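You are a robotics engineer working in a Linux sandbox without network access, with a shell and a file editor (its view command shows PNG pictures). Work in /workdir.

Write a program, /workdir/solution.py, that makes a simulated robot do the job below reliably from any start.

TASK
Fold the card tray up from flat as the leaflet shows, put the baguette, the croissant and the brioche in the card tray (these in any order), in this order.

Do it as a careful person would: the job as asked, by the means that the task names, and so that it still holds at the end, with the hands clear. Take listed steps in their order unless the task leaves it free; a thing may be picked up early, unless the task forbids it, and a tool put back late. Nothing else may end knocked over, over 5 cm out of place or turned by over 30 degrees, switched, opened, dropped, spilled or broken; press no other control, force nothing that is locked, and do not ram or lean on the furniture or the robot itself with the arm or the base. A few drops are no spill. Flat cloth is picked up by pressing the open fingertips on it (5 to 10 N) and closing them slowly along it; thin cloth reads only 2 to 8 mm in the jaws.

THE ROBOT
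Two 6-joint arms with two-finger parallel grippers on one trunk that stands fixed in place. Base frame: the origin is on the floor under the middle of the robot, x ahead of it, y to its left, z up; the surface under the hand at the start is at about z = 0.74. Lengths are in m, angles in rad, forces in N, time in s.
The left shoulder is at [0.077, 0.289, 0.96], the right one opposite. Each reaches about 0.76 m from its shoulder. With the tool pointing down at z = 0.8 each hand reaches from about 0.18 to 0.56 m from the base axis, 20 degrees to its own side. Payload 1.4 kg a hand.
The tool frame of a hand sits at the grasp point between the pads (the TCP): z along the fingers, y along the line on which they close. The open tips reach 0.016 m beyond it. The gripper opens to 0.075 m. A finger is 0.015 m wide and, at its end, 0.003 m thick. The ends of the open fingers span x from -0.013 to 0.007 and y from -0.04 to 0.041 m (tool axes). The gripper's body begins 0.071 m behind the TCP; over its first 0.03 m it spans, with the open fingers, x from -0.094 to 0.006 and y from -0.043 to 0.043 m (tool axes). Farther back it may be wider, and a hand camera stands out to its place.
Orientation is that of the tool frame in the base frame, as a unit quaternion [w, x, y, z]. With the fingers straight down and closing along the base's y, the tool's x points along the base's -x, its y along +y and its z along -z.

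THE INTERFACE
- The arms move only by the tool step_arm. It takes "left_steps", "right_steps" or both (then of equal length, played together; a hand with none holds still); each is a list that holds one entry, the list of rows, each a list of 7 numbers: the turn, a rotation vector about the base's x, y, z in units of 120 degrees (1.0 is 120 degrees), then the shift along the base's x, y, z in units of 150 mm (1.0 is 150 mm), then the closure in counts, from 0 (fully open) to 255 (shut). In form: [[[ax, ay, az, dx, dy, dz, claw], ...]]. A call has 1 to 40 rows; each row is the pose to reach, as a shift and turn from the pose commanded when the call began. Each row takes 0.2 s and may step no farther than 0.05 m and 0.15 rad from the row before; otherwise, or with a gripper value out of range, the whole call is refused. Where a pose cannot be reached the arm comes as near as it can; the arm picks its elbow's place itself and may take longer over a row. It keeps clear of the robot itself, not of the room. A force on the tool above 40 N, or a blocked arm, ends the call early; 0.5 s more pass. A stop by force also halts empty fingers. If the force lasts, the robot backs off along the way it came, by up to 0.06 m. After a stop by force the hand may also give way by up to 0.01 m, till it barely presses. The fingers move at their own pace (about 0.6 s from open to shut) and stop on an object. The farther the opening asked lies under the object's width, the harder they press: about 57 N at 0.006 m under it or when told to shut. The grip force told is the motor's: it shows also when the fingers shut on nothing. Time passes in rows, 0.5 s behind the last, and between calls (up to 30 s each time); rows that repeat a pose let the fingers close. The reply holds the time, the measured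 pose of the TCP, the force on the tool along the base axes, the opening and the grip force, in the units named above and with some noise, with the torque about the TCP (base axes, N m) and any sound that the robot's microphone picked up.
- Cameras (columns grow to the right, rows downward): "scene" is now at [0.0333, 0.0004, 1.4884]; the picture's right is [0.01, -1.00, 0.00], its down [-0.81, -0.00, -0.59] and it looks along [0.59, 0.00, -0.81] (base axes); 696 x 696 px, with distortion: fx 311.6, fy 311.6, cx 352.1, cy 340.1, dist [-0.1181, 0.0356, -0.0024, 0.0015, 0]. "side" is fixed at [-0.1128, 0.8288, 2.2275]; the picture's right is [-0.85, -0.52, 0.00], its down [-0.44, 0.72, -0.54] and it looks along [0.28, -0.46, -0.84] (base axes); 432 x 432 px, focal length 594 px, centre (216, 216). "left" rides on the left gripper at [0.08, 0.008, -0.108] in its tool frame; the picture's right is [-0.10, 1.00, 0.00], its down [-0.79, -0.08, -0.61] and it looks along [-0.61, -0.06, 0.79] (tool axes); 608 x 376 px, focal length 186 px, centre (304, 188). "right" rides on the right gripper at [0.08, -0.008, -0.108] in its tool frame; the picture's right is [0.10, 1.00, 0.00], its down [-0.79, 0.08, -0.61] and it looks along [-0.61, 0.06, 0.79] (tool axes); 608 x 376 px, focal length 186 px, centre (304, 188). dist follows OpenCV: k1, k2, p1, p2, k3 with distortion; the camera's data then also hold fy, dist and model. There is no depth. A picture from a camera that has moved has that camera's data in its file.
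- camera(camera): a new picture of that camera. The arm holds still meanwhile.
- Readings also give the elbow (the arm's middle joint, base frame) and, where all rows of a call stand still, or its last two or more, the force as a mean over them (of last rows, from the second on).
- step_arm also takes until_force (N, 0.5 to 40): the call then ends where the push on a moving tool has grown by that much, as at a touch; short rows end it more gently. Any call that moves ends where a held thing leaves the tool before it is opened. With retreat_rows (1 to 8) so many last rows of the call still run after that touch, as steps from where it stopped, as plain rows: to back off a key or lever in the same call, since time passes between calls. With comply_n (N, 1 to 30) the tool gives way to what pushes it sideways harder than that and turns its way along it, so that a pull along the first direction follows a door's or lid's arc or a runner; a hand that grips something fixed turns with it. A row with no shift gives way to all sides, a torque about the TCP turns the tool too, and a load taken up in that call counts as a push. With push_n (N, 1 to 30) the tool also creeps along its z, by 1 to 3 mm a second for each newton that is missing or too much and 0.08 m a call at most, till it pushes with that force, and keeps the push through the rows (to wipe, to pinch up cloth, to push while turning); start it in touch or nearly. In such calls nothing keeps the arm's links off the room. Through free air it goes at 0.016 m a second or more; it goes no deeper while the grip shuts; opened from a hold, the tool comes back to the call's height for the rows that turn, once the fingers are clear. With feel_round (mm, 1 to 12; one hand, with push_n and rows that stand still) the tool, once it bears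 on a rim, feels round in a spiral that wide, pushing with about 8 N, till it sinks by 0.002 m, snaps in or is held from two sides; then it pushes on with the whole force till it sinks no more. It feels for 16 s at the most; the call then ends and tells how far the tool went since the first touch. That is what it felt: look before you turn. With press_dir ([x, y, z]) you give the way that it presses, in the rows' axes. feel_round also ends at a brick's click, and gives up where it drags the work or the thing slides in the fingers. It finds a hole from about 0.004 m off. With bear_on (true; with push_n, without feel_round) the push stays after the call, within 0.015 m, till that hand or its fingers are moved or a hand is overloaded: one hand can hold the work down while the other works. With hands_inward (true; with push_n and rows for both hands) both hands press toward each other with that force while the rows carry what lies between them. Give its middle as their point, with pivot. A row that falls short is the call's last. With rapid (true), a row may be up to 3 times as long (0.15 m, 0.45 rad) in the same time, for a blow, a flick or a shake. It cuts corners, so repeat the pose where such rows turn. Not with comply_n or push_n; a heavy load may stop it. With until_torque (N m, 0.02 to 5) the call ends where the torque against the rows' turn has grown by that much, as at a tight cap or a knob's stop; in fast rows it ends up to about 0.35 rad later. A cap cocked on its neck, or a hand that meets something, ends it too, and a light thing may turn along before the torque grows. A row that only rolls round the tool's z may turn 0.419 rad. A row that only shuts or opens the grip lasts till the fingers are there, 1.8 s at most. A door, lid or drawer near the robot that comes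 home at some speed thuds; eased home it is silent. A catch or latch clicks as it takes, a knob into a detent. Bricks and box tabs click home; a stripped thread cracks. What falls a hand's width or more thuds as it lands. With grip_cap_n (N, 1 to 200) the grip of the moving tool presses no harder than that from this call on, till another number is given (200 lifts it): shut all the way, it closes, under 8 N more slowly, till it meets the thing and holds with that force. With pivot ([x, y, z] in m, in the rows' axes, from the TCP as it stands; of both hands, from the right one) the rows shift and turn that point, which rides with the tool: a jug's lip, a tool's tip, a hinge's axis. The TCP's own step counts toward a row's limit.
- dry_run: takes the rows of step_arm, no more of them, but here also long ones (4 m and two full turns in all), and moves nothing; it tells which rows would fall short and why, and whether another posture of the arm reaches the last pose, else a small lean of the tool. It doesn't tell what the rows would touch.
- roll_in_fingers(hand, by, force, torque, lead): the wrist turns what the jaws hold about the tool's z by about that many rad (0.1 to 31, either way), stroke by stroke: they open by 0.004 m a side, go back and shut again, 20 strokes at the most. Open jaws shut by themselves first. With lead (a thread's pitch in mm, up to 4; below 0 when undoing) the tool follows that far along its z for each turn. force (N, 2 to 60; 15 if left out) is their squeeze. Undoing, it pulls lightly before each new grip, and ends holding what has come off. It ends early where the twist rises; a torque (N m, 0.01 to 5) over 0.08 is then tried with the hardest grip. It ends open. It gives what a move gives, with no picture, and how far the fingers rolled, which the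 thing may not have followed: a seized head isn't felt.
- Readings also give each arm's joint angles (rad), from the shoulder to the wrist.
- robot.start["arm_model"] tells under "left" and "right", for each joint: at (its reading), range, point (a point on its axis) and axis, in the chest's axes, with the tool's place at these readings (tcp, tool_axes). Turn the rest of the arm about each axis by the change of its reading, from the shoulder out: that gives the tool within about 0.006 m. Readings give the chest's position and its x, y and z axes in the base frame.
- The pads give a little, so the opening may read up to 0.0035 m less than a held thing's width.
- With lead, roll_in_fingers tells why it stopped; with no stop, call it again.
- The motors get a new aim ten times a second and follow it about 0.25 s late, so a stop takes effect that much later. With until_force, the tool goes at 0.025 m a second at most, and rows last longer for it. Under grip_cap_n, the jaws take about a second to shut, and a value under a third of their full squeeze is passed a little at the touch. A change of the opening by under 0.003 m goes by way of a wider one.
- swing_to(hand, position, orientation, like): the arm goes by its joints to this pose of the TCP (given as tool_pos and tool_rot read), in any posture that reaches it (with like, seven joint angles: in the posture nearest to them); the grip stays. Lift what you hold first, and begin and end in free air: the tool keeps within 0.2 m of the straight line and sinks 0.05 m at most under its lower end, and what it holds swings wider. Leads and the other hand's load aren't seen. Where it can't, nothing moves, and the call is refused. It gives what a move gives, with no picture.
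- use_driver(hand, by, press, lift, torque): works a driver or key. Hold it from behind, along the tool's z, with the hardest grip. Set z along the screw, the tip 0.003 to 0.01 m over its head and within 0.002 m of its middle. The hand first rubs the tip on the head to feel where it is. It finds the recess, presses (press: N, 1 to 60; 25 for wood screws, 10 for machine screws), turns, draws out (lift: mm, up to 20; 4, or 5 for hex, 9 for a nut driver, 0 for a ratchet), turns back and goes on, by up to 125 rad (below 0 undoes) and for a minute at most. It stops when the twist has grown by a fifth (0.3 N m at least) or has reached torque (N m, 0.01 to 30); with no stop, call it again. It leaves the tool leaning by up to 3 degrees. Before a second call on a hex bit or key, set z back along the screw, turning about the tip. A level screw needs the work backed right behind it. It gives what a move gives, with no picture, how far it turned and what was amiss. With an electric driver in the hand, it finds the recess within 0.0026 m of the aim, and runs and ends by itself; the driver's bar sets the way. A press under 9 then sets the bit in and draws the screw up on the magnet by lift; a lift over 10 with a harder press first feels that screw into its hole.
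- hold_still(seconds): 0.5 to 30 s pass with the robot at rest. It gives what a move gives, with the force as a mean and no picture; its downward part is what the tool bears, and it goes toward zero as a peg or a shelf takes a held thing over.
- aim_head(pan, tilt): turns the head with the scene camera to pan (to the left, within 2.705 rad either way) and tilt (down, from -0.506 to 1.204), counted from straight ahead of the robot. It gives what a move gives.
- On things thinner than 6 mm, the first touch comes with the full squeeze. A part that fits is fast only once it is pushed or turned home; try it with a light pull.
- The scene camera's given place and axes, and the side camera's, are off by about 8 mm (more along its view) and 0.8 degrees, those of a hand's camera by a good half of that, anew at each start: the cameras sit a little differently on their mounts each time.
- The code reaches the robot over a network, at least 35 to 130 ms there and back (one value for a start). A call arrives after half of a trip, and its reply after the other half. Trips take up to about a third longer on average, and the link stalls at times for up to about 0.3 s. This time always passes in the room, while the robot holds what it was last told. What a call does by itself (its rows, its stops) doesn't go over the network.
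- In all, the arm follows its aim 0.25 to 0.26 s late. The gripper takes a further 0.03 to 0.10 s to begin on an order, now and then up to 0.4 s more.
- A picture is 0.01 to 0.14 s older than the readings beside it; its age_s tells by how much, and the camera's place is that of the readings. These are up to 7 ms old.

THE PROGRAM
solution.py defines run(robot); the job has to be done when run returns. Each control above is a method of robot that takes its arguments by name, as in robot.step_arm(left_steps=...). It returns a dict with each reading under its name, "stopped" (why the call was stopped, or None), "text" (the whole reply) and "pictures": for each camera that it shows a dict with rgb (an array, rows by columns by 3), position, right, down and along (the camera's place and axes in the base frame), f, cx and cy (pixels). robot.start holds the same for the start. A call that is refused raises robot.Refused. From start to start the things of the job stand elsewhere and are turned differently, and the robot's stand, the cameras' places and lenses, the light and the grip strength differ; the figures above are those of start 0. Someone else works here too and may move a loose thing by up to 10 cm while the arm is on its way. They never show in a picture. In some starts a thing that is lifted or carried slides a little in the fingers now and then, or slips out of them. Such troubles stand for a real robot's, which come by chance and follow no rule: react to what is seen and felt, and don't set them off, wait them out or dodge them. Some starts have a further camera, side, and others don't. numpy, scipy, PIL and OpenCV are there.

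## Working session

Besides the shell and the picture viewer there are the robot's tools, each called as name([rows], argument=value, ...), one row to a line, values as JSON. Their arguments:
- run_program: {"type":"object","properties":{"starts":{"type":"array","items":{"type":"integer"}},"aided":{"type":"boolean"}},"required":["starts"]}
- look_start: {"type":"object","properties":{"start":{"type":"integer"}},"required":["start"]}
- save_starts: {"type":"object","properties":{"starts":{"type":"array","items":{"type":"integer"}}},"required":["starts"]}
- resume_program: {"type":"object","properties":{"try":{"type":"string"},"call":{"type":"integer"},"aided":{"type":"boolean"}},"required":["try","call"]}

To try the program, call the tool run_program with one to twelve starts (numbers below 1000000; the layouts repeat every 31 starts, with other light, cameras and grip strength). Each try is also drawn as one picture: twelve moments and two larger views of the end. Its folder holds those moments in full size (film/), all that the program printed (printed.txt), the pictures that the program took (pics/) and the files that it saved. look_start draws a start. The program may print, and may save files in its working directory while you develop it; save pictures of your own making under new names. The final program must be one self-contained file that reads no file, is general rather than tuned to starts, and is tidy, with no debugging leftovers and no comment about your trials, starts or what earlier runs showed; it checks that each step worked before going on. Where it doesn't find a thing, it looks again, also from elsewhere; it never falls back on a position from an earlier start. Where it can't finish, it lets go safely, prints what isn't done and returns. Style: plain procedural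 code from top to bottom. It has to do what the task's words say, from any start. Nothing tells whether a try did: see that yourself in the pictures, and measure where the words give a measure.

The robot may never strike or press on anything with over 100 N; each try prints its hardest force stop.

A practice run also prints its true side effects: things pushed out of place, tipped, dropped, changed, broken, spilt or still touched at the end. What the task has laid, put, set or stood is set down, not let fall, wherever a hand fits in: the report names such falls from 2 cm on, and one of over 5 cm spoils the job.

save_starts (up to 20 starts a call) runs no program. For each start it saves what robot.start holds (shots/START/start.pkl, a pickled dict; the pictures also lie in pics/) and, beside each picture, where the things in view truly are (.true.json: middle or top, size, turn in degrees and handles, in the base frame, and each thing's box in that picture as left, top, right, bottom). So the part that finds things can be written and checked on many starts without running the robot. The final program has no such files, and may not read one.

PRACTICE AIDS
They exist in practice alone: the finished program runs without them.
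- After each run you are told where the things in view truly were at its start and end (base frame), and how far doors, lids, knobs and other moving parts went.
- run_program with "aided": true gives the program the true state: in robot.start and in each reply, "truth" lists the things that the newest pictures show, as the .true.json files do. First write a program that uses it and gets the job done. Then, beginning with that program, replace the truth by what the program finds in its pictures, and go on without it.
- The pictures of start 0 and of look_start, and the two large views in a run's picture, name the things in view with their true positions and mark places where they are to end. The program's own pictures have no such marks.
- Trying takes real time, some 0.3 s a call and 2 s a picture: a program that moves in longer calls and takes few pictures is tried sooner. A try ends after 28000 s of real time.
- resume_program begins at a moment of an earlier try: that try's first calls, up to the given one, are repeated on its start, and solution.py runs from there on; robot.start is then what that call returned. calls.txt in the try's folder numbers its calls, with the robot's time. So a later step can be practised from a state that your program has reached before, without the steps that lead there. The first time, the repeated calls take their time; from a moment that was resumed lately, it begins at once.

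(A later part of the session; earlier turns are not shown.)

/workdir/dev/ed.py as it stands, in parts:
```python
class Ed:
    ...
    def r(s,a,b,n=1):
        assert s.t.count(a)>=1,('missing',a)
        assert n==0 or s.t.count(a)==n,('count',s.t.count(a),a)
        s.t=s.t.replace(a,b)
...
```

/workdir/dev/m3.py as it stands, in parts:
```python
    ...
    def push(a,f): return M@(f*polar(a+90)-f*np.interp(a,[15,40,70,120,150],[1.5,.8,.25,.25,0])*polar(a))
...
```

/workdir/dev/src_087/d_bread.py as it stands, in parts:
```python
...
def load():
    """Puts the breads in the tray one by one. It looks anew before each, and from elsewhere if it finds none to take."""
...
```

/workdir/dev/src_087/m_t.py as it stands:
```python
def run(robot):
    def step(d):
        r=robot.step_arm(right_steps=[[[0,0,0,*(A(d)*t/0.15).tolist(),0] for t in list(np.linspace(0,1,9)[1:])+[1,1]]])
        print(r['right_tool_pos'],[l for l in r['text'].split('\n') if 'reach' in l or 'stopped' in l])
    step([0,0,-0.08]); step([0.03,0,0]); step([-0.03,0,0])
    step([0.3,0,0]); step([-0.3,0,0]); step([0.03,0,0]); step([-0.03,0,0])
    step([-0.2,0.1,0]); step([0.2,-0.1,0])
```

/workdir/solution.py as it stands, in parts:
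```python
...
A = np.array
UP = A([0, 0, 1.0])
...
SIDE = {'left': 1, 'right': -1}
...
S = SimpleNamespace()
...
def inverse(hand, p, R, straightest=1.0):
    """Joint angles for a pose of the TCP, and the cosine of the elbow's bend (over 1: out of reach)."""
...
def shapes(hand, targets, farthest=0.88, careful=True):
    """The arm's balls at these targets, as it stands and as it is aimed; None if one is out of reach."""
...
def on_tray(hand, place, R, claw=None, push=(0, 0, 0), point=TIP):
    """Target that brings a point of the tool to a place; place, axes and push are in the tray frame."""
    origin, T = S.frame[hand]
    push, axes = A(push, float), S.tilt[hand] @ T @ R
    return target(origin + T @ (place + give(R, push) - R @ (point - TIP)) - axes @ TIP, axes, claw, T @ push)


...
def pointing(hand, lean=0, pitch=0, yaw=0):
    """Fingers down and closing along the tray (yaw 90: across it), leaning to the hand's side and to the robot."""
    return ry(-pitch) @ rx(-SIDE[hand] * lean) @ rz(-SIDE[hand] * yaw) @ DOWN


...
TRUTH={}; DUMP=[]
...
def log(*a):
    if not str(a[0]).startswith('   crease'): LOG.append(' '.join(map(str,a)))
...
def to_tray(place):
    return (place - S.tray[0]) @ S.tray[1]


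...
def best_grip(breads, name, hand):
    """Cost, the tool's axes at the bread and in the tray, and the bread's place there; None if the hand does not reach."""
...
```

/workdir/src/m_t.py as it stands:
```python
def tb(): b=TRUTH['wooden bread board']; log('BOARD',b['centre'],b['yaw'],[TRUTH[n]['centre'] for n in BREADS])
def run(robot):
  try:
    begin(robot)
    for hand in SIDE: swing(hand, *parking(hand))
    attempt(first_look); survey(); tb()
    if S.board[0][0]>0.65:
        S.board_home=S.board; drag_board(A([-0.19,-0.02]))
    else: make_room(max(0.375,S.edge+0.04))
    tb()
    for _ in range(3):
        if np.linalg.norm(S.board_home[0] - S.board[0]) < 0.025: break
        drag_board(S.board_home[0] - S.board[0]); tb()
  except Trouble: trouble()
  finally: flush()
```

run_program(starts=[27,5,23], aided=true)

```text
start 27: the program crashed; ended at 15 s after 14 calls; force stops 0; side effects: none; picture: runs/088_start27/film.png
truly, at the start (base frame, m): card tray middle [0.529, 0.374, 0.741], turned 83.0 degrees; baguette middle [0.569, 0.08, 0.77], turned -112.0 degrees; card tray inside top [0.525, 0.374, 0.742], turned 83.0 degrees; croissant middle [0.504, -0.082, 0.771], turned -112.0 degrees; brioche middle [0.509, 0.012, 0.78], turned -112.0 degrees; card tray back wall middle [0.419, 0.387, 0.741], turned to 0.0 degrees (shut 90.0, open 0.0); card tray left back ear middle [0.402, 0.24, 0.741], turned to 0.0 degrees (shut 90.0, open 0.0); card tray left outer wall middle [0.512, 0.242, 0.741], turned to 0.0 degrees (shut 90.0, open 0.0); card tray left wall top middle [0.509, 0.218, 0.741], turned to 0.0 degrees (shut 90.0, open 0.0); card tray left inner wall middle [0.506, 0.194, 0.741], turned to 0.0 degrees (shut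 90.0, open 0.0); card tray right back ear middle [0.439, 0.534, 0.741], turned to 0.0 degrees (shut 90.0, open 0.0); card tray right outer wall middle [0.546, 0.505, 0.741], turned to 0.0 degrees (shut 90.0, open 0.0); card tray right wall top middle [0.549, 0.53, 0.741], turned to 0.0 degrees (shut 90.0, open 0.0); card tray left front ear middle [0.619, 0.213, 0.741], turned to 0.0 degrees (shut 90.0, open 0.0); card tray front wall middle [0.639, 0.36, 0.741], turned to 0.0 degrees (shut 90.0, open 0.0); card tray right inner wall middle [0.552, 0.553, 0.741], turned to 0.0 degrees (shut 90.0, open 0.0)
truly, at the end (base frame, m): card tray middle [0.529, 0.374, 0.741], turned 83.0 degrees; baguette middle [0.569, 0.08, 0.77], turned -112.0 degrees; card tray inside top [0.525, 0.374, 0.742], turned 83.0 degrees; croissant middle [0.504, -0.082, 0.771], turned -112.0 degrees; brioche middle [0.509, 0.012, 0.78], turned -112.0 degrees; card tray right back ear middle [0.439, 0.534, 0.741], turned to 0.0 degrees (shut 90.0, open 0.0); card tray back wall middle [0.419, 0.387, 0.741], turned to 0.0 degrees (shut 90.0, open 0.0); card tray left back ear middle [0.402, 0.24, 0.741], turned to 0.0 degrees (shut 90.0, open 0.0); card tray right outer wall middle [0.546, 0.505, 0.741], turned to 0.0 degrees (shut 90.0, open 0.0); card tray right wall top middle [0.549, 0.53, 0.741], turned to 0.0 degrees (shut 90.0, open 0.0); card tray right inner wall middle [0.552, 0.553, 0.741], turned to 0.0 degrees (shut 90.0, open 0.0); card tray left outer wall middle [0.512, 0.242, 0.741], turned to 0.0 degrees (shut 90.0, open 0.0)
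truly, parts that move: card tray back wall turns from 90 (shut) to 0 (open) degrees: 0 at the start, 0 to 0 on the way, 0 at the end; card tray left back ear turns from 90 (shut) to 0 (open) degrees: 0 at the start, 0 to 0 on the way, 0 at the end; card tray left outer wall turns from 90 (shut) to 0 (open) degrees: 0 at the start, 0 to 0 on the way, 0 at the end; card tray left wall top turns from 90 (shut) to 0 (open) degrees: 0 at the start, 0 to 0 on the way, 0 at the end; card tray left inner wall turns from 90 (shut) to 0 (open) degrees: 0 at the start, 0 to 0 on the way, 0 at the end; card tray right back ear turns from 90 (shut) to 0 (open) degrees: 0 at the start, 0 to 0 on the way, 0 at the end; card tray right outer wall turns from 90 (shut) to 0 (open) degrees: 0 at the start, 0 to 0 on the way, 0 at the end; card tray right wall top turns from 90 (shut) to 0 (open) degrees: 0 at the start, 0 to 0 on the way, 0 at the end
Traceback (most recent call last):
  File "solution.py", line 1705, in run
    attempt(first_look); survey(); tb()
                                   ~~^^
  File "solution.py", line 1700, in tb
    def tb(): b=TRUTH['wooden bread board']; log('BOARD',b['centre'],b['yaw'],[TRUTH[n]['centre'] for n in BREADS])
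                ~~~~~^^^^^^^^^^^^^^^^^^^^^^
KeyError: 'wooden bread board'

start 5: the program crashed; ended at 17 s after 17 calls; force stops 0; side effects: none; picture: runs/088_start5/film.png
truly, at the start (base frame, m): card tray middle [0.48, 0.07, 0.741], turned -83.0 degrees; baguette middle [0.619, -0.279, 0.77], turned 15.0 degrees; card tray inside top [0.484, 0.07, 0.742], turned -83.0 degrees; croissant middle [0.788, -0.234, 0.771], turned 15.0 degrees; brioche middle [0.71, -0.286, 0.78], turned 15.0 degrees; card tray front wall middle [0.37, 0.056, 0.741], turned to 0.0 degrees (shut 90.0, open 0.0); card tray right front ear middle [0.39, -0.091, 0.741], turned to 0.0 degrees (shut 90.0, open 0.0); card tray left front ear middle [0.354, 0.203, 0.741], turned to 0.0 degrees (shut 90.0, open 0.0); card tray right outer wall middle [0.496, -0.062, 0.741], turned to 0.0 degrees (shut 90.0, open 0.0); card tray left outer wall middle [0.464, 0.202, 0.741], turned to 0.0 degrees (shut 90.0, open 0.0); card tray right wall top middle [0.499, -0.086, 0.741], turned to 0.0 degrees (shut 90.0, open 0.0); card tray left wall top middle [0.461, 0.226, 0.741], turned to 0.0 degrees (shut 90.0, open 0.0); card tray right inner wall middle [0.502, -0.11, 0.741], turned to 0.0 degrees (shut 90.0, open 0.0); card tray left inner wall middle [0.458, 0.25, 0.741], turned to 0.0 degrees (shut 90.0, open 0.0); card tray back wall middle [0.59, 0.083, 0.741], turned to 0.0 degrees (shut 90.0, open 0.0); card tray right back ear middle [0.606, -0.064, 0.741], turned to 0.0 degrees (shut 90.0, open 0.0)
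truly, at the end (base frame, m): card tray middle [0.48, 0.07, 0.741], turned -83.0 degrees; baguette middle [0.619, -0.279, 0.77], turned 15.0 degrees; card tray inside top [0.484, 0.07, 0.742], turned -83.0 degrees; croissant middle [0.788, -0.234, 0.771], turned 15.0 degrees; brioche middle [0.71, -0.286, 0.78], turned 15.0 degrees; card tray left front ear middle [0.354, 0.203, 0.741], turned to 0.0 degrees (shut 90.0, open 0.0); card tray left inner wall middle [0.458, 0.25, 0.741], turned to 0.0 degrees (shut 90.0, open 0.0); card tray left wall top middle [0.461, 0.226, 0.741], turned to 0.0 degrees (shut 90.0, open 0.0); card tray left outer wall middle [0.464, 0.202, 0.741], turned to 0.0 degrees (shut 90.0, open 0.0)
truly, parts that move: card tray front wall turns from 90 (shut) to 0 (open) degrees: 0 at the start, 0 to 0 on the way, 0 at the end; card tray right front ear turns from 90 (shut) to 0 (open) degrees: 0 at the start, 0 to 0 on the way, 0 at the end; card tray left front ear turns from 90 (shut) to 0 (open) degrees: 0 at the start, 0 to 0 on the way, 0 at the end; card tray right outer wall turns from 90 (shut) to 0 (open) degrees: 0 at the start, 0 to 0 on the way, 0 at the end; card tray left outer wall turns from 90 (shut) to 0 (open) degrees: 0 at the start, 0 to 0 on the way, 0 at the end; card tray right wall top turns from 90 (shut) to 0 (open) degrees: 0 at the start, 0 to 0 on the way, 0 at the end; card tray left wall top turns from 90 (shut) to 0 (open) degrees: 0 at the start, 0 to 0 on the way, 0 at the end; card tray right inner wall turns from 90 (shut) to 0 (open) degrees: 0 at the start, 0 to 0 on the way, 0 at the end
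Traceback (most recent call last):
  File "solution.py", line 1705, in run
    attempt(first_look); survey(); tb()
                                   ~~^^
  File "solution.py", line 1700, in tb
    def tb(): b=TRUTH['wooden bread board']; log('BOARD',b['centre'],b['yaw'],[TRUTH[n]['centre'] for n in BREADS])
                ~~~~~^^^^^^^^^^^^^^^^^^^^^^
KeyError: 'wooden bread board'

start 23: the program ran to its end; ended at 180 s after 157 calls; force stops 0; side effects: none; picture: runs/088_start23/film.png
truly, at the start (base frame, m): card tray middle [0.502, 0.284, 0.741], turned -98.0 degrees; baguette middle [0.501, -0.147, 0.77], turned 98.0 degrees; card tray inside top [0.506, 0.283, 0.742], turned -98.0 degrees; croissant middle [0.477, 0.026, 0.771], turned 98.0 degrees; brioche middle [0.519, -0.058, 0.78], turned 98.0 degrees; card tray right front ear middle [0.374, 0.152, 0.741], turned to 0.0 degrees (shut 90.0, open 0.0); card tray front wall middle [0.392, 0.299, 0.741], turned to 0.0 degrees (shut 90.0, open 0.0); card tray right outer wall middle [0.484, 0.152, 0.741], turned to 0.0 degrees (shut 90.0, open 0.0); card tray right wall top middle [0.481, 0.128, 0.741], turned to 0.0 degrees (shut 90.0, open 0.0); card tray right inner wall middle [0.477, 0.104, 0.741], turned to 0.0 degrees (shut 90.0, open 0.0); card tray left front ear middle [0.414, 0.445, 0.741], turned to 0.0 degrees (shut 90.0, open 0.0); card tray right back ear middle [0.59, 0.122, 0.741], turned to 0.0 degrees (shut 90.0, open 0.0); card tray left outer wall middle [0.52, 0.416, 0.741], turned to 0.0 degrees (shut 90.0, open 0.0); card tray back wall middle [0.612, 0.269, 0.741], turned to 0.0 degrees (shut 90.0, open 0.0); card tray left wall top middle [0.523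, 0.44, 0.741], turned to 0.0 degrees (shut 90.0, open 0.0); wooden bread board middle [0.489, -0.06, 0.746], turned 98.0 degrees
truly, at the end (base frame, m): card tray middle [0.502, 0.284, 0.741], turned -98.0 degrees; baguette middle [0.504, -0.183, 0.77], turned 117.0 degrees; card tray inside top [0.506, 0.283, 0.742], turned -98.0 degrees; croissant middle [0.464, -0.001, 0.771], turned 103.0 degrees; brioche middle [0.513, -0.081, 0.78], turned 102.0 degrees; card tray left front ear middle [0.414, 0.445, 0.741], turned to 0.0 degrees (shut 90.0, open 0.0); card tray front wall middle [0.392, 0.299, 0.741], turned to 0.0 degrees (shut 90.0, open 0.0); card tray left wall top middle [0.523, 0.44, 0.741], turned to 0.0 degrees (shut 90.0, open 0.0); card tray left outer wall middle [0.52, 0.416, 0.741], turned to 0.0 degrees (shut 90.0, open 0.0); card tray left inner wall middle [0.526, 0.464, 0.741], turned to 0.0 degrees (shut 90.0, open 0.0); card tray right front ear middle [0.374, 0.152, 0.741], turned to 0.0 degrees (shut 90.0, open 0.0)
truly, parts that move: card tray right front ear turns from 90 (shut) to 0 (open) degrees: 0 at the start, 0 to 0 on the way, 0 at the end; card tray front wall turns from 90 (shut) to 0 (open) degrees: 0 at the start, 0 to 0 on the way, 0 at the end; card tray right outer wall turns from 90 (shut) to 0 (open) degrees: 0 at the start, 0 to 0 on the way, 0 at the end; card tray right wall top turns from 90 (shut) to 0 (open) degrees: 0 at the start, 0 to 0 on the way, 0 at the end; card tray right inner wall turns from 90 (shut) to 0 (open) degrees: 0 at the start, 0 to 0 on the way, 0 at the end; card tray left front ear turns from 90 (shut) to 0 (open) degrees: 0 at the start, 0 to 0 on the way, 0 at the end; card tray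 right back ear turns from 90 (shut) to 0 (open) degrees: 0 at the start, 0 to 0 on the way, 0 at the end; card tray left outer wall turns from 90 (shut) to 0 (open) degrees: 0 at the start, 0 to 0 on the way, 0 at the end
```

```bash
cd /workdir; for k in 27 5 23; do echo == $k; grep -v "   fit\|  bread" runs/088_start$k/log.txt | cut -c1-200; done
```

```text
== 27
survey [0.5451 0.3702 0.741 ] -7.7 edge 0.359 board (array([ 0.545, -0.005]), 68) None
    #3  tray [0.529, 0.374, 0.741] 83.0 tilt 0 
STEP first_look ()
calib left [-0.0062  0.0013  0.0012]
  locate left [0.5272 0.3749 0.7392] [-0.   0.3  0.8]
bias [-0.0179  0.0047  0.0122] 0.35875
survey [0.5272 0.3749 0.741 ] -7.7 edge 0.341 board (array([0.5275, 0.    ]), 68) None
    #12  tray [0.529, 0.374, 0.741] 83.0 tilt 0 
== 5
survey [0.4923 0.0575 0.741 ] 6.9 edge 0.359 board (array([ 0.7125, -0.27  ]), 16) None
    #3  tray [0.48, 0.07, 0.741] -83.0 tilt 0 
STEP first_look ()
calib left [-0.0089 -0.0009  0.0079]
  locate left [0.4818 0.0732 0.7396] [0.1 2.3 1.3]
bias [-0.0105  0.0157  0.008 ] 0.35875
survey [0.4818 0.0734 0.741 ] 6.9 edge 0.349 board (array([ 0.7025, -0.2525]), 16) None
    #12  tray [0.48, 0.07, 0.741] -83.0 tilt 0 
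== 23
survey [0.4984 0.2879 0.741 ] -8.6 edge 0.339 board (array([ 0.475, -0.055]), -82) [0.489, -0.06, 0.746]
    #3  tray [0.502, 0.284, 0.741] -98.0 tilt 0 
STEP first_look ()
calib left [-0.0003  0.0061 -0.0043]
  locate left [0.5048 0.2874 0.7449] [-2.5 -3.2  3.6]
bias [ 0.0064 -0.0005  0.0289] 0.33875
survey [0.5048 0.2873 0.741 ] -8.6 edge 0.346 board (array([ 0.48 , -0.055]), -82) [0.489, -0.06, 0.746]
    #12  tray [0.502, 0.284, 0.741] -98.0 tilt 0 
BOARD [0.489, -0.06, 0.746] 98.0 [[0.501, -0.147, 0.77], [0.477, 0.026, 0.771], [0.519, -0.058, 0.78]]
survey [0.5048 0.2873 0.741 ] -8.6 edge 0.346 board (array([ 0.48 , -0.055]), -82) [0.489, -0.06, 0.746]
    #13  tray [0.502, 0.284, 0.741] -98.0 tilt 0 
push right -1.75206305192493 [ 0.0209 -0.1384  0.    ] [-0.0388 -0.0116  0.    ] [  0. -15.   0.]
  touch [ -15.2 -356.2   14.1] [ -12.1223 -353.7821   11.    ] 0.0 [-5.1, -3.3, 7.5]
  behind [0.0019 0.0051 0.    ] [  1.3942  -6.6664 -10.2212]
  pushed [ 0.02   -0.1398 -0.0005] [  1.4169  -6.3205 -10.05  ]
survey [0.5048 0.2873 0.741 ] -8.6 edge 0.346 board (array([ 0.4725, -0.1125]), -76) [0.48, -0.114, 0.746]
    #23  tray [0.502, 0.284, 0.741] -98.0 tilt 0 
survey [0.5048 0.2874 0.741 ] -8.6 edge 0.346 board (array([ 0.4725, -0.1125]), -76) [0.48, -0.114, 0.746]
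    #24  tray [0.502, 0.284, 0.741] -98.0 tilt 0 
push right -1.8314431162959037 [ 0.0112 -0.0742  0.    ] [-0.0282 -0.0377  0.    ] [  0. -15.   0.]
  touch [  -5.9 -440.6   13.6] [  -0.294  -437.9068   11.    ] 0.0 [-6.3, -2.3, 10.3]
  behind [ 0.0011  0.0049 -0.    ] [  1.2391  -6.7156 -10.0791]
  pushed [ 0.0104 -0.0744 -0.    ] [  1.7261  -6.352  -10.6129]
survey [0.5048 0.2873 0.741 ] -8.6 edge 0.346 board (array([ 0.4675, -0.1325]), -73) [0.476, -0.134, 0.746]
    #34  tray [0.502, 0.284, 0.741] -98.0 tilt 0 
survey [0.5048 0.2874 0.741 ] -8.6 edge 0.346 board (array([ 0.4675, -0.1325]), -73) [0.476, -0.134, 0.746]
    #35  tray [0.502, 0.284, 0.741] -98.0 tilt 0 
push right -1.852772272895446 [ 0.009  -0.0593  0.    ] [-0.0262 -0.0391  0.    ] [  0. -15.   0.]
  touch [  -4.9 -461.8   13.2] [  -0.2617 -459.8652   11.    ] 0.0 [-5.9, -1.9, 10.6]
  behind [ 0.0005  0.0007 -0.    ] [ 1.1201 -7.3664 -9.6113]
  pushed [ 0.0098 -0.0623  0.0008] [  1.3776  -6.6075 -10.2673]
survey [0.5048 0.2874 0.741 ] -8.6 edge 0.346 board (array([ 0.4675, -0.135 ]), -73) [0.476, -0.137, 0.746]
    #45  tray [0.502, 0.284, 0.741] -98.0 tilt 0 
survey [0.5048 0.2874 0.741 ] -8.6 edge 0.346 board (array([ 0.4675, -0.135 ]), -73) [0.476, -0.137, 0.746]
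    #46  tray [0.502, 0.284, 0.741] -98.0 tilt 0 
push right -1.852772272895446 [ 0.0082 -0.0544  0.    ] [-0.0262 -0.0391  0.    ] [  0. -15.   0.]
  touch [  -3.6 -462.9   13.5] [   0.1163 -462.3273   11.    ] 0.0 [-4.6, -0.3, 8.6]
  behind [ 0.0003  0.0013 -0.    ] [ 1.2253 -7.2388 -9.784 ]
  pushed [ 0.0085 -0.0572  0.0002] [  1.5721  -6.4882 -10.4557]
survey [0.5048 0.2873 0.741 ] -8.6 edge 0.346 board (array([ 0.4675, -0.1375]), -73) [0.476, -0.14, 0.746]
    #56  tray [0.502, 0.284, 0.741] -98.0 tilt 0 
BOARD [0.476, -0.14, 0.746] 108.0 [[0.504, -0.233, 0.77], [0.45, -0.053, 0.771], [0.505, -0.13, 0.78]]
survey [0.5048 0.2874 0.741 ] -8.6 edge 0.346 board (array([ 0.4675, -0.1375]), -73) [0.476, -0.14, 0.746]
    #57  tray [0.502, 0.284, 0.741] -98.0 tilt 0 
push right -1.9196117195788966 [0.     0.0834 0.    ] [-0.0262 -0.0391  0.    ] [  0. -15.   0.]
  touch [  -4.3 -467.3   13.4] [   0.4633 -464.8029   11.    ] 0.0 [-4.7, -1.7, 9.0]
  behind [ 0.004  -0.0043 -0.    ] [  0.574    6.7139 -12.4358]
  pushed [-0.0029  0.0856  0.0007] [  0.5713   5.9757 -12.5686]
survey [0.5048 0.2874 0.741 ] -8.6 edge 0.346 board (array([ 0.475 , -0.0975]), -76) [0.484, -0.1, 0.746]
    #67  tray [0.502, 0.284, 0.741] -98.0 tilt 0 
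BOARD [0.484, -0.1, 0.746] 104.0 [[0.506, -0.195, 0.77], [0.463, -0.013, 0.771], [0.513, -0.092, 0.78]]
survey [0.5048 0.2874 0.741 ] -8.6 edge 0.346 board (array([ 0.475 , -0.0975]), -76) [0.484, -0.1, 0.746]
    #68  tray [0.502, 0.284, 0.741] -98.0 tilt 0 
push right -1.8805840412658967 [-0.0014  0.0428  0.    ] [-0.0282 -0.0377  0.    ] [  0. -15.   0.]
  touch [  -4.  -425.2   13.6] [  -0.0751 -422.7047   11.    ] 0.0 [-5.6, -1.6, 9.3]
  behind [ 0.007  -0.0071 -0.    ] [  0.4984   6.1637 -12.2346]
  pushed [-0.0069  0.0415  0.0001] [  1.2631   6.1578 -13.0207]
survey [0.5048 0.2873 0.741 ] -8.6 edge 0.346 board (array([ 0.475 , -0.0875]), -78) [0.483, -0.09, 0.746]
    #78  tray [0.502, 0.284, 0.741] -98.0 tilt 0 
BOARD [0.483, -0.09, 0.746] 103.0 [[0.504, -0.185, 0.77], [0.464, -0.003, 0.771], [0.513, -0.082, 0.78]]
survey [0.5048 0.2874 0.741 ] -8.6 edge 0.346 board (array([ 0.475 , -0.0875]), -78) [0.483, -0.09, 0.746]
    #79  tray [0.502, 0.284, 0.741] -98.0 tilt 0 
push right -1.8808638686866033 [0.0001 0.0329 0.    ] [-0.0295 -0.0367  0.    ] [  0. -15.   0.]
  touch [  -6.9 -414.7   13.6] [  -2.8763 -411.8171   11.    ] 0.0 [-5.8, -2.2, 8.4]
  behind [ 0.0038 -0.0004 -0.    ] [  0.6201   7.2953 -12.6641]
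  pushed [-0.0041  0.0393  0.0008] [  0.9379   6.0774 -12.6064]
survey [0.5048 0.2873 0.741 ] -8.6 edge 0.346 board (array([ 0.475, -0.085]), -78) [0.483, -0.088, 0.746]
    #89  tray [0.502, 0.284, 0.741] -98.0 tilt 0 
BOARD [0.483, -0.088, 0.746] 103.0 [[0.504, -0.183, 0.77], [0.464, -0.001, 0.771], [0.513, -0.081, 0.78]]
```

```bash
cd /workdir; python3 - <<'E'
import json,glob,pickle
for k in range(31):
    names={}
    for f in sorted(glob.glob(f'/workdir/shots/{k}/pics/*true.json')):
        J=json.load(open(f)); J=J if isinstance(J,list) else [v for v in J.values() if isinstance(v,list)][0]
        for t in J:
            if not t['name'].startswith('card tray '): names[t['name']]=t
    print(k,[(n,t.get('centre',t.get('top'))[:2]) for n,t in names.items() if n not in('baguette','croissant')])
E
```

```text
0 [('card tray', [0.397, 0.194]), ('brioche', [0.458, -0.262]), ('wooden bread board', [0.465, -0.233])]
1 [('card tray', [0.413, 0.098]), ('brioche', [0.515, -0.365])]
2 [('card tray', [0.482, 0.202]), ('brioche', [0.439, -0.221]), ('wooden bread board', [0.463, -0.238])]
3 [('card tray', [0.419, 0.308]), ('brioche', [0.516, -0.23])]
4 [('card tray', [0.522, 0.214]), ('brioche', [0.468, -0.185])]
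5 [('card tray', [0.48, 0.07]), ('brioche', [0.71, -0.286])]
6 [('card tray', [0.498, 0.243]), ('brioche', [0.49, -0.195])]
7 [('card tray', [0.507, 0.244]), ('brioche', [0.478, -0.196]), ('wooden bread board', [0.469, -0.224])]
8 [('card tray', [0.503, 0.098]), ('brioche', [0.553, -0.357])]
9 [('card tray', [0.427, 0.175]), ('brioche', [0.442, -0.177])]
10 [('card tray', [0.423, 0.191]), ('brioche', [0.444, -0.273])]
11 [('card tray', [0.407, 0.211]), ('brioche', [0.389, -0.264]), ('wooden bread board', [0.377, -0.237])]
12 [('card tray', [0.428, 0.195]), ('brioche', [0.478, -0.223]), ('wooden bread board', [0.469, -0.194])]
13 [('card tray', [0.461, 0.179]), ('brioche', [0.42, -0.258]), ('wooden bread board', [0.42, -0.228])]
14 [('card tray', [0.397, 0.146]), ('brioche', [0.405, -0.233]), ('wooden bread board', [0.433, -0.244])]
15 [('card tray', [0.513, 0.246]), ('brioche', [0.57, -0.313]), ('wooden bread board', [0.556, -0.34])]
16 [('card tray', [0.471, 0.235]), ('brioche', [0.498, -0.185])]
17 [('card tray', [0.447, 0.291]), ('brioche', [0.541, -0.239]), ('wooden bread board', [0.548, -0.268])]
18 [('card tray', [0.434, 0.227]), ('brioche', [0.539, -0.185])]
19 [('card tray', [0.473, 0.135]), ('brioche', [0.508, -0.32])]
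20 [('card tray', [0.389, 0.123]), ('brioche', [0.499, -0.271]), ('wooden bread board', [0.494, -0.301])]
21 [('card tray', [0.416, 0.199]), ('brioche', [0.491, -0.271]), ('wooden bread board', [0.491, -0.241])]
22 [('card tray', [0.374, 0.143]), ('brioche', [0.508, -0.332])]
23 [('card tray', [0.502, 0.284]), ('brioche', [0.519, -0.058]), ('wooden bread board', [0.489, -0.06])]
24 [('card tray', [0.517, 0.196]), ('brioche', [0.538, -0.3]), ('wooden bread board', [0.55, -0.273])]
25 [('card tray', [0.36, 0.242]), ('brioche', [0.454, -0.281]), ('wooden bread board', [0.441, -0.254])]
26 [('card tray', [0.43, 0.119]), ('brioche', [0.421, -0.345]), ('wooden bread board', [0.451, -0.347])]
27 [('card tray', [0.529, 0.374]), ('brioche', [0.509, 0.012])]
28 [('card tray', [0.447, 0.168]), ('brioche', [0.522, -0.273])]
29 [('card tray', [0.523, 0.311]), ('brioche', [0.546, -0.143])]
30 [('card tray', [0.422, 0.143]), ('brioche', [0.434, -0.267])]
```

```bash
cd /workdir; python3 - <<'E'
import sys; sys.path.insert(0,'dev')
from ed import Ed
with Ed('c_fold.py') as e:
    e.r('push = 8 * along - 13 * UP','push = 12 * along - 21 * UP')
    e.r('''[on_tray(hand, place, R, push=push[2] * UP), on_tray(hand, place + 0.6 * way, R, push=push)], step=0.008, ramp=1.5)''',
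        '''[on_tray(hand, place, R, push=push[2] * UP), on_tray(hand, place, R, push=push), on_tray(hand, place + 0.6 * way, R, push=push)], step=0.008, ramp=1.5)''')
    e.r('if room > 0.018:','if room > 0.018:')
with Ed('m_t.py') as e:
    e.r("def tb(): b=TRUTH['wooden bread board']; log('BOARD',b['centre'],b['yaw'],","def tb(): log('BOARD',S.board,")
    e.r("range(3)","range(2)")
E
./b.sh src/m_t.py; python3 -c "
import ast;ast.parse(open('/workdir/solution.py').read())"
```

```text
(no output)
```

run_program(starts=[5], aided=true)

```text
start 5: the program ran to its end; ended at 18 s after 18 calls; force stops 0; side effects: none; picture: runs/089_start5/film.png
truly, at the start (base frame, m): card tray middle [0.48, 0.07, 0.741], turned -83.0 degrees; baguette middle [0.619, -0.279, 0.77], turned 15.0 degrees; card tray inside top [0.484, 0.07, 0.742], turned -83.0 degrees; croissant middle [0.788, -0.234, 0.771], turned 15.0 degrees; brioche middle [0.71, -0.286, 0.78], turned 15.0 degrees; card tray front wall middle [0.37, 0.056, 0.741], turned to 0.0 degrees (shut 90.0, open 0.0); card tray right front ear middle [0.39, -0.091, 0.741], turned to 0.0 degrees (shut 90.0, open 0.0); card tray left front ear middle [0.354, 0.203, 0.741], turned to 0.0 degrees (shut 90.0, open 0.0); card tray right outer wall middle [0.496, -0.062, 0.741], turned to 0.0 degrees (shut 90.0, open 0.0); card tray left outer wall middle [0.464, 0.202, 0.741], turned to 0.0 degrees (shut 90.0, open 0.0); card tray right wall top middle [0.499, -0.086, 0.741], turned to 0.0 degrees (shut 90.0, open 0.0); card tray left wall top middle [0.461, 0.226, 0.741], turned to 0.0 degrees (shut 90.0, open 0.0); card tray right inner wall middle [0.502, -0.11, 0.741], turned to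 0.0 degrees (shut 90.0, open 0.0); card tray left inner wall middle [0.458, 0.25, 0.741], turned to 0.0 degrees (shut 90.0, open 0.0); card tray back wall middle [0.59, 0.083, 0.741], turned to 0.0 degrees (shut 90.0, open 0.0); card tray right back ear middle [0.606, -0.064, 0.741], turned to 0.0 degrees (shut 90.0, open 0.0)
truly, at the end (base frame, m): card tray middle [0.48, 0.07, 0.741], turned -83.0 degrees; baguette middle [0.619, -0.279, 0.77], turned 15.0 degrees; card tray inside top [0.484, 0.07, 0.742], turned -83.0 degrees; croissant middle [0.788, -0.234, 0.771], turned 15.0 degrees; brioche middle [0.71, -0.286, 0.78], turned 15.0 degrees; card tray left front ear middle [0.354, 0.203, 0.741], turned to 0.0 degrees (shut 90.0, open 0.0); card tray left inner wall middle [0.458, 0.25, 0.741], turned to 0.0 degrees (shut 90.0, open 0.0); card tray left wall top middle [0.461, 0.226, 0.741], turned to 0.0 degrees (shut 90.0, open 0.0); card tray left outer wall middle [0.464, 0.202, 0.741], turned to 0.0 degrees (shut 90.0, open 0.0)
truly, parts that move: card tray front wall turns from 90 (shut) to 0 (open) degrees: 0 at the start, 0 to 0 on the way, 0 at the end; card tray right front ear turns from 90 (shut) to 0 (open) degrees: 0 at the start, 0 to 0 on the way, 0 at the end; card tray left front ear turns from 90 (shut) to 0 (open) degrees: 0 at the start, 0 to 0 on the way, 0 at the end; card tray right outer wall turns from 90 (shut) to 0 (open) degrees: 0 at the start, 0 to 0 on the way, 0 at the end; card tray left outer wall turns from 90 (shut) to 0 (open) degrees: 0 at the start, 0 to 0 on the way, 0 at the end; card tray right wall top turns from 90 (shut) to 0 (open) degrees: 0 at the start, 0 to 0 on the way, 0 at the end; card tray left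 wall top turns from 90 (shut) to 0 (open) degrees: 0 at the start, 0 to 0 on the way, 0 at the end; card tray right inner wall turns from 90 (shut) to 0 (open) degrees: 0 at the start, 0 to 0 on the way, 0 at the end
```

```bash
cd /workdir; for k in 5; do echo == $k; grep -v "   fit\|  bread\|^    #\|^survey" runs/089_start$k/log.txt | cut -c1-200; done
```

```text
== 5
STEP first_look ()
calib left [-0.0088 -0.001   0.008 ]
  locate left [0.4816 0.0731 0.7393] [0.1 2.3 1.3]
bias [-0.0107  0.0155  0.008 ] 0.35875
BOARD (array([ 0.7025, -0.2525]), 16) [[0.619, -0.279, 0.77], [0.788, -0.234, 0.771], [0.71, -0.286, 0.78]]
TROUBLE the bread board is out of reach
```

run_program(starts=[27], aided=true)

```text
start 27: the program ran to its end; ended at 106 s after 74 calls; force stops 0; side effects: none; picture: runs/090_start27/film.png
truly, at the start (base frame, m): card tray middle [0.529, 0.374, 0.741], turned 83.0 degrees; baguette middle [0.569, 0.08, 0.77], turned -112.0 degrees; card tray inside top [0.525, 0.374, 0.742], turned 83.0 degrees; croissant middle [0.504, -0.082, 0.771], turned -112.0 degrees; brioche middle [0.509, 0.012, 0.78], turned -112.0 degrees; card tray back wall middle [0.419, 0.387, 0.741], turned to 0.0 degrees (shut 90.0, open 0.0); card tray left back ear middle [0.402, 0.24, 0.741], turned to 0.0 degrees (shut 90.0, open 0.0); card tray left outer wall middle [0.512, 0.242, 0.741], turned to 0.0 degrees (shut 90.0, open 0.0); card tray left wall top middle [0.509, 0.218, 0.741], turned to 0.0 degrees (shut 90.0, open 0.0); card tray left inner wall middle [0.506, 0.194, 0.741], turned to 0.0 degrees (shut 90.0, open 0.0); card tray right back ear middle [0.439, 0.534, 0.741], turned to 0.0 degrees (shut 90.0, open 0.0);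 card tray right outer wall middle [0.546, 0.505, 0.741], turned to 0.0 degrees (shut 90.0, open 0.0); card tray right wall top middle [0.549, 0.53, 0.741], turned to 0.0 degrees (shut 90.0, open 0.0); card tray left front ear middle [0.619, 0.213, 0.741], turned to 0.0 degrees (shut 90.0, open 0.0); card tray front wall middle [0.639, 0.36, 0.741], turned to 0.0 degrees (shut 90.0, open 0.0); card tray right inner wall middle [0.552, 0.553, 0.741], turned to 0.0 degrees (shut 90.0, open 0.0)
truly, at the end (base frame, m): card tray middle [0.529, 0.374, 0.741], turned 83.0 degrees; baguette middle [0.556, 0.041, 0.77], turned -109.0 degrees; card tray inside top [0.525, 0.374, 0.742], turned 83.0 degrees; croissant middle [0.5, -0.125, 0.771], turned -109.0 degrees; brioche middle [0.5, -0.03, 0.78], turned -109.0 degrees; card tray right back ear middle [0.439, 0.534, 0.741], turned to 0.0 degrees (shut 90.0, open 0.0); card tray back wall middle [0.419, 0.387, 0.741], turned to 0.0 degrees (shut 90.0, open 0.0); card tray left back ear middle [0.402, 0.24, 0.741], turned to 0.0 degrees (shut 90.0, open 0.0); card tray right outer wall middle [0.546, 0.505, 0.741], turned to 0.0 degrees (shut 90.0, open 0.0); card tray right wall top middle [0.549, 0.53, 0.741], turned to 0.0 degrees (shut 90.0, open 0.0); card tray right inner wall middle [0.552, 0.553, 0.741], turned to 0.0 degrees (shut 90.0, open 0.0); card tray left outer wall middle [0.512, 0.242, 0.741], turned to 0.0 degrees (shut 90.0, open 0.0)
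truly, parts that move: card tray back wall turns from 90 (shut) to 0 (open) degrees: 0 at the start, 0 to 0 on the way, 0 at the end; card tray left back ear turns from 90 (shut) to 0 (open) degrees: 0 at the start, 0 to 0 on the way, 0 at the end; card tray left outer wall turns from 90 (shut) to 0 (open) degrees: 0 at the start, 0 to 0 on the way, 0 at the end; card tray left wall top turns from 90 (shut) to 0 (open) degrees: 0 at the start, 0 to 0 on the way, 0 at the end; card tray left inner wall turns from 90 (shut) to 0 (open) degrees: 0 at the start, 0 to 0 on the way, 0 at the end; card tray right back ear turns from 90 (shut) to 0 (open) degrees: 0 at the start, 0 to 0 on the way, 0 at the end; card tray right outer wall turns from 90 (shut) to 0 (open) degrees: 0 at the start, 0 to 0 on the way, 0 at the end; card tray right wall top turns from 90 (shut) to 0 (open) degrees: 0 at the start, 0 to 0 on the way, 0 at the end
```

```bash
cd /workdir; for k in 27; do echo == $k; grep -v "   fit\|  bread\|^    #" runs/090_start$k/log.txt | cut -c1-200; done; python3 - <<'E'
exec(open('/workdir/solution.py').read())
S.frame={h:(A([0.47,0.03,0.741]),np.eye(3)) for h in SIDE}; S.tilt={h:np.eye(3) for h in SIDE}; S.tray=S.frame['left']; S.board=(A([0.7,-0.25]),16); S.standing=set()
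for x in (0.58,0.6,0.62,0.64):
  print(x,[(p,[round(inverse('right',*on_tray('right',to_tray(A([x,-0.28,0.752+z])),pointing('right',0,p))[:2])[1],2) for z in (0,0.08)], shapes('right',[on_tray('right',to_tray(A([x,-0.28,0.752+z])),pointing('right',0,p),push=(z==0)*A([-12,0,-21])) for z in (0,0.08)],0.86,False) is not None) for p in (15,30,40)])
for x in (0.6,0.62,0.65,0.68,0.71):
  for n,yaw in (('croissant',105),('brioche',0)):
    g=best_grip({n:(to_tray(A([x,-0.25,0.77])),yaw)},n,'right'); print(x,n,g and round(g[0],1))
E
```

```text
== 27
survey [0.5451 0.3702 0.741 ] -7.7 edge 0.359 board (array([ 0.545, -0.005]), 68) None
STEP first_look ()
calib left [-0.0082  0.0012 -0.0006]
  locate left [0.529  0.3752 0.7411] [-0.   0.3  0.9]
bias [-0.0162  0.005   0.0122] 0.35875
survey [0.5289 0.3752 0.741 ] -7.7 edge 0.344 board (array([0.5275, 0.    ]), 68) None
BOARD (array([0.5275, 0.    ]), 68) [[0.569, 0.08, 0.77], [0.504, -0.082, 0.771], [0.509, 0.012, 0.78]]
survey [0.529  0.3752 0.741 ] -7.7 edge 0.344 board (array([0.5275, 0.    ]), 68) None
push right -0.8408128997319435 [ 0.0327 -0.2428  0.    ] [-0.0844 -0.0032  0.    ] [  0. -15.   0.]
  touch [ -38.4 -376.3   15.5] [ -35.8039 -375.2254   11.    ] 0.0 [-7.0, -5.1, 7.3]
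  behind [0.0069 0.0234 0.    ] [  1.5357  -8.2815 -18.7338]
  pushed [ 0.0258 -0.2435 -0.004 ] [  2.5803  -8.0734 -19.2168]
survey [0.5289 0.3752 0.741 ] -7.7 edge 0.344 board (array([ 0.515, -0.195]), 85) [0.523, -0.197, 0.746]
BOARD (array([ 0.515, -0.195]), 85) [[0.531, -0.109, 0.77], [0.515, -0.283, 0.771], [0.493, -0.192, 0.78]]
survey [0.529  0.3752 0.741 ] -7.7 edge 0.344 board (array([ 0.515, -0.195]), 85) [0.523, -0.197, 0.746]
push right -0.7715970791658853 [-0.0137  0.1949  0.    ] [-0.0798 -0.0278  0.    ] [  0. -15.   0.]
  touch [ -20.  -595.8   13.6] [ -17.4604 -594.7017   11.    ] 0.0 [-5.2, -0.7, 9.6]
  behind [ 0.0119 -0.0117 -0.    ] [  0.7874   9.6957 -20.9269]
  pushed [-0.0229  0.1788  0.0001] [  1.4293  11.5743 -22.3639]
survey [0.529  0.3752 0.741 ] -7.7 edge 0.344 board (array([ 0.515, -0.08 ]), 75) [0.524, -0.083, 0.746]
BOARD (array([ 0.515, -0.08 ]), 75) [[0.547, 0.002, 0.77], [0.501, -0.167, 0.771], [0.495, -0.073, 0.78]]
survey [0.529  0.3752 0.741 ] -7.7 edge 0.344 board (array([ 0.515, -0.08 ]), 75) [0.524, -0.083, 0.746]
push right -0.790166052703785 [0.0017 0.081  0.    ] [-0.0834 -0.0135  0.    ] [  0. -15.   0.]
  touch [ -39.3 -468.8   14.6] [ -36.4831 -466.4706   11.    ] 0.0 [-5.1, -2.3, 7.1]
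  behind [ 0.0075 -0.0082 -0.    ] [  1.2323  10.2576 -20.227 ]
  pushed [-0.0062  0.0656 -0.0007] [  1.8811  11.91   -21.7282]
survey [0.5289 0.3752 0.741 ] -7.7 edge 0.344 board (array([ 0.52, -0.04]), 71) [0.529, -0.042, 0.746]
BOARD (array([ 0.52, -0.04]), 71) [[0.556, 0.041, 0.77], [0.5, -0.125, 0.771], [0.5, -0.03, 0.78]]
0.58 [(15, [np.float64(0.73), np.float64(0.84)], True), (30, [np.float64(0.28), np.float64(0.37)], True), (40, [np.float64(0.03), np.float64(0.1)], True)]
0.6 [(15, [np.float64(0.88), np.float64(0.99)], False), (30, [np.float64(0.41), np.float64(0.5)], True), (40, [np.float64(0.14), np.float64(0.21)], True)]
0.62 [(15, [np.float64(1.03), np.float64(1.14)], False), (30, [np.float64(0.54), np.float64(0.63)], True), (40, [np.float64(0.26), np.float64(0.33)], True)]
0.64 [(15, [np.float64(1.19), np.float64(1.3)], False), (30, [np.float64(0.68), np.float64(0.77)], True), (40, [np.float64(0.39), np.float64(0.46)], True)]
0.6 croissant 1.6
0.6 brioche 0.9
0.62 croissant 1.8
0.62 brioche 1.4
0.65 croissant 3.3
0.65 brioche 2.2
0.68 croissant 6.5
0.68 brioche 3.2
0.71 croissant None
0.71 brioche 4.3
```

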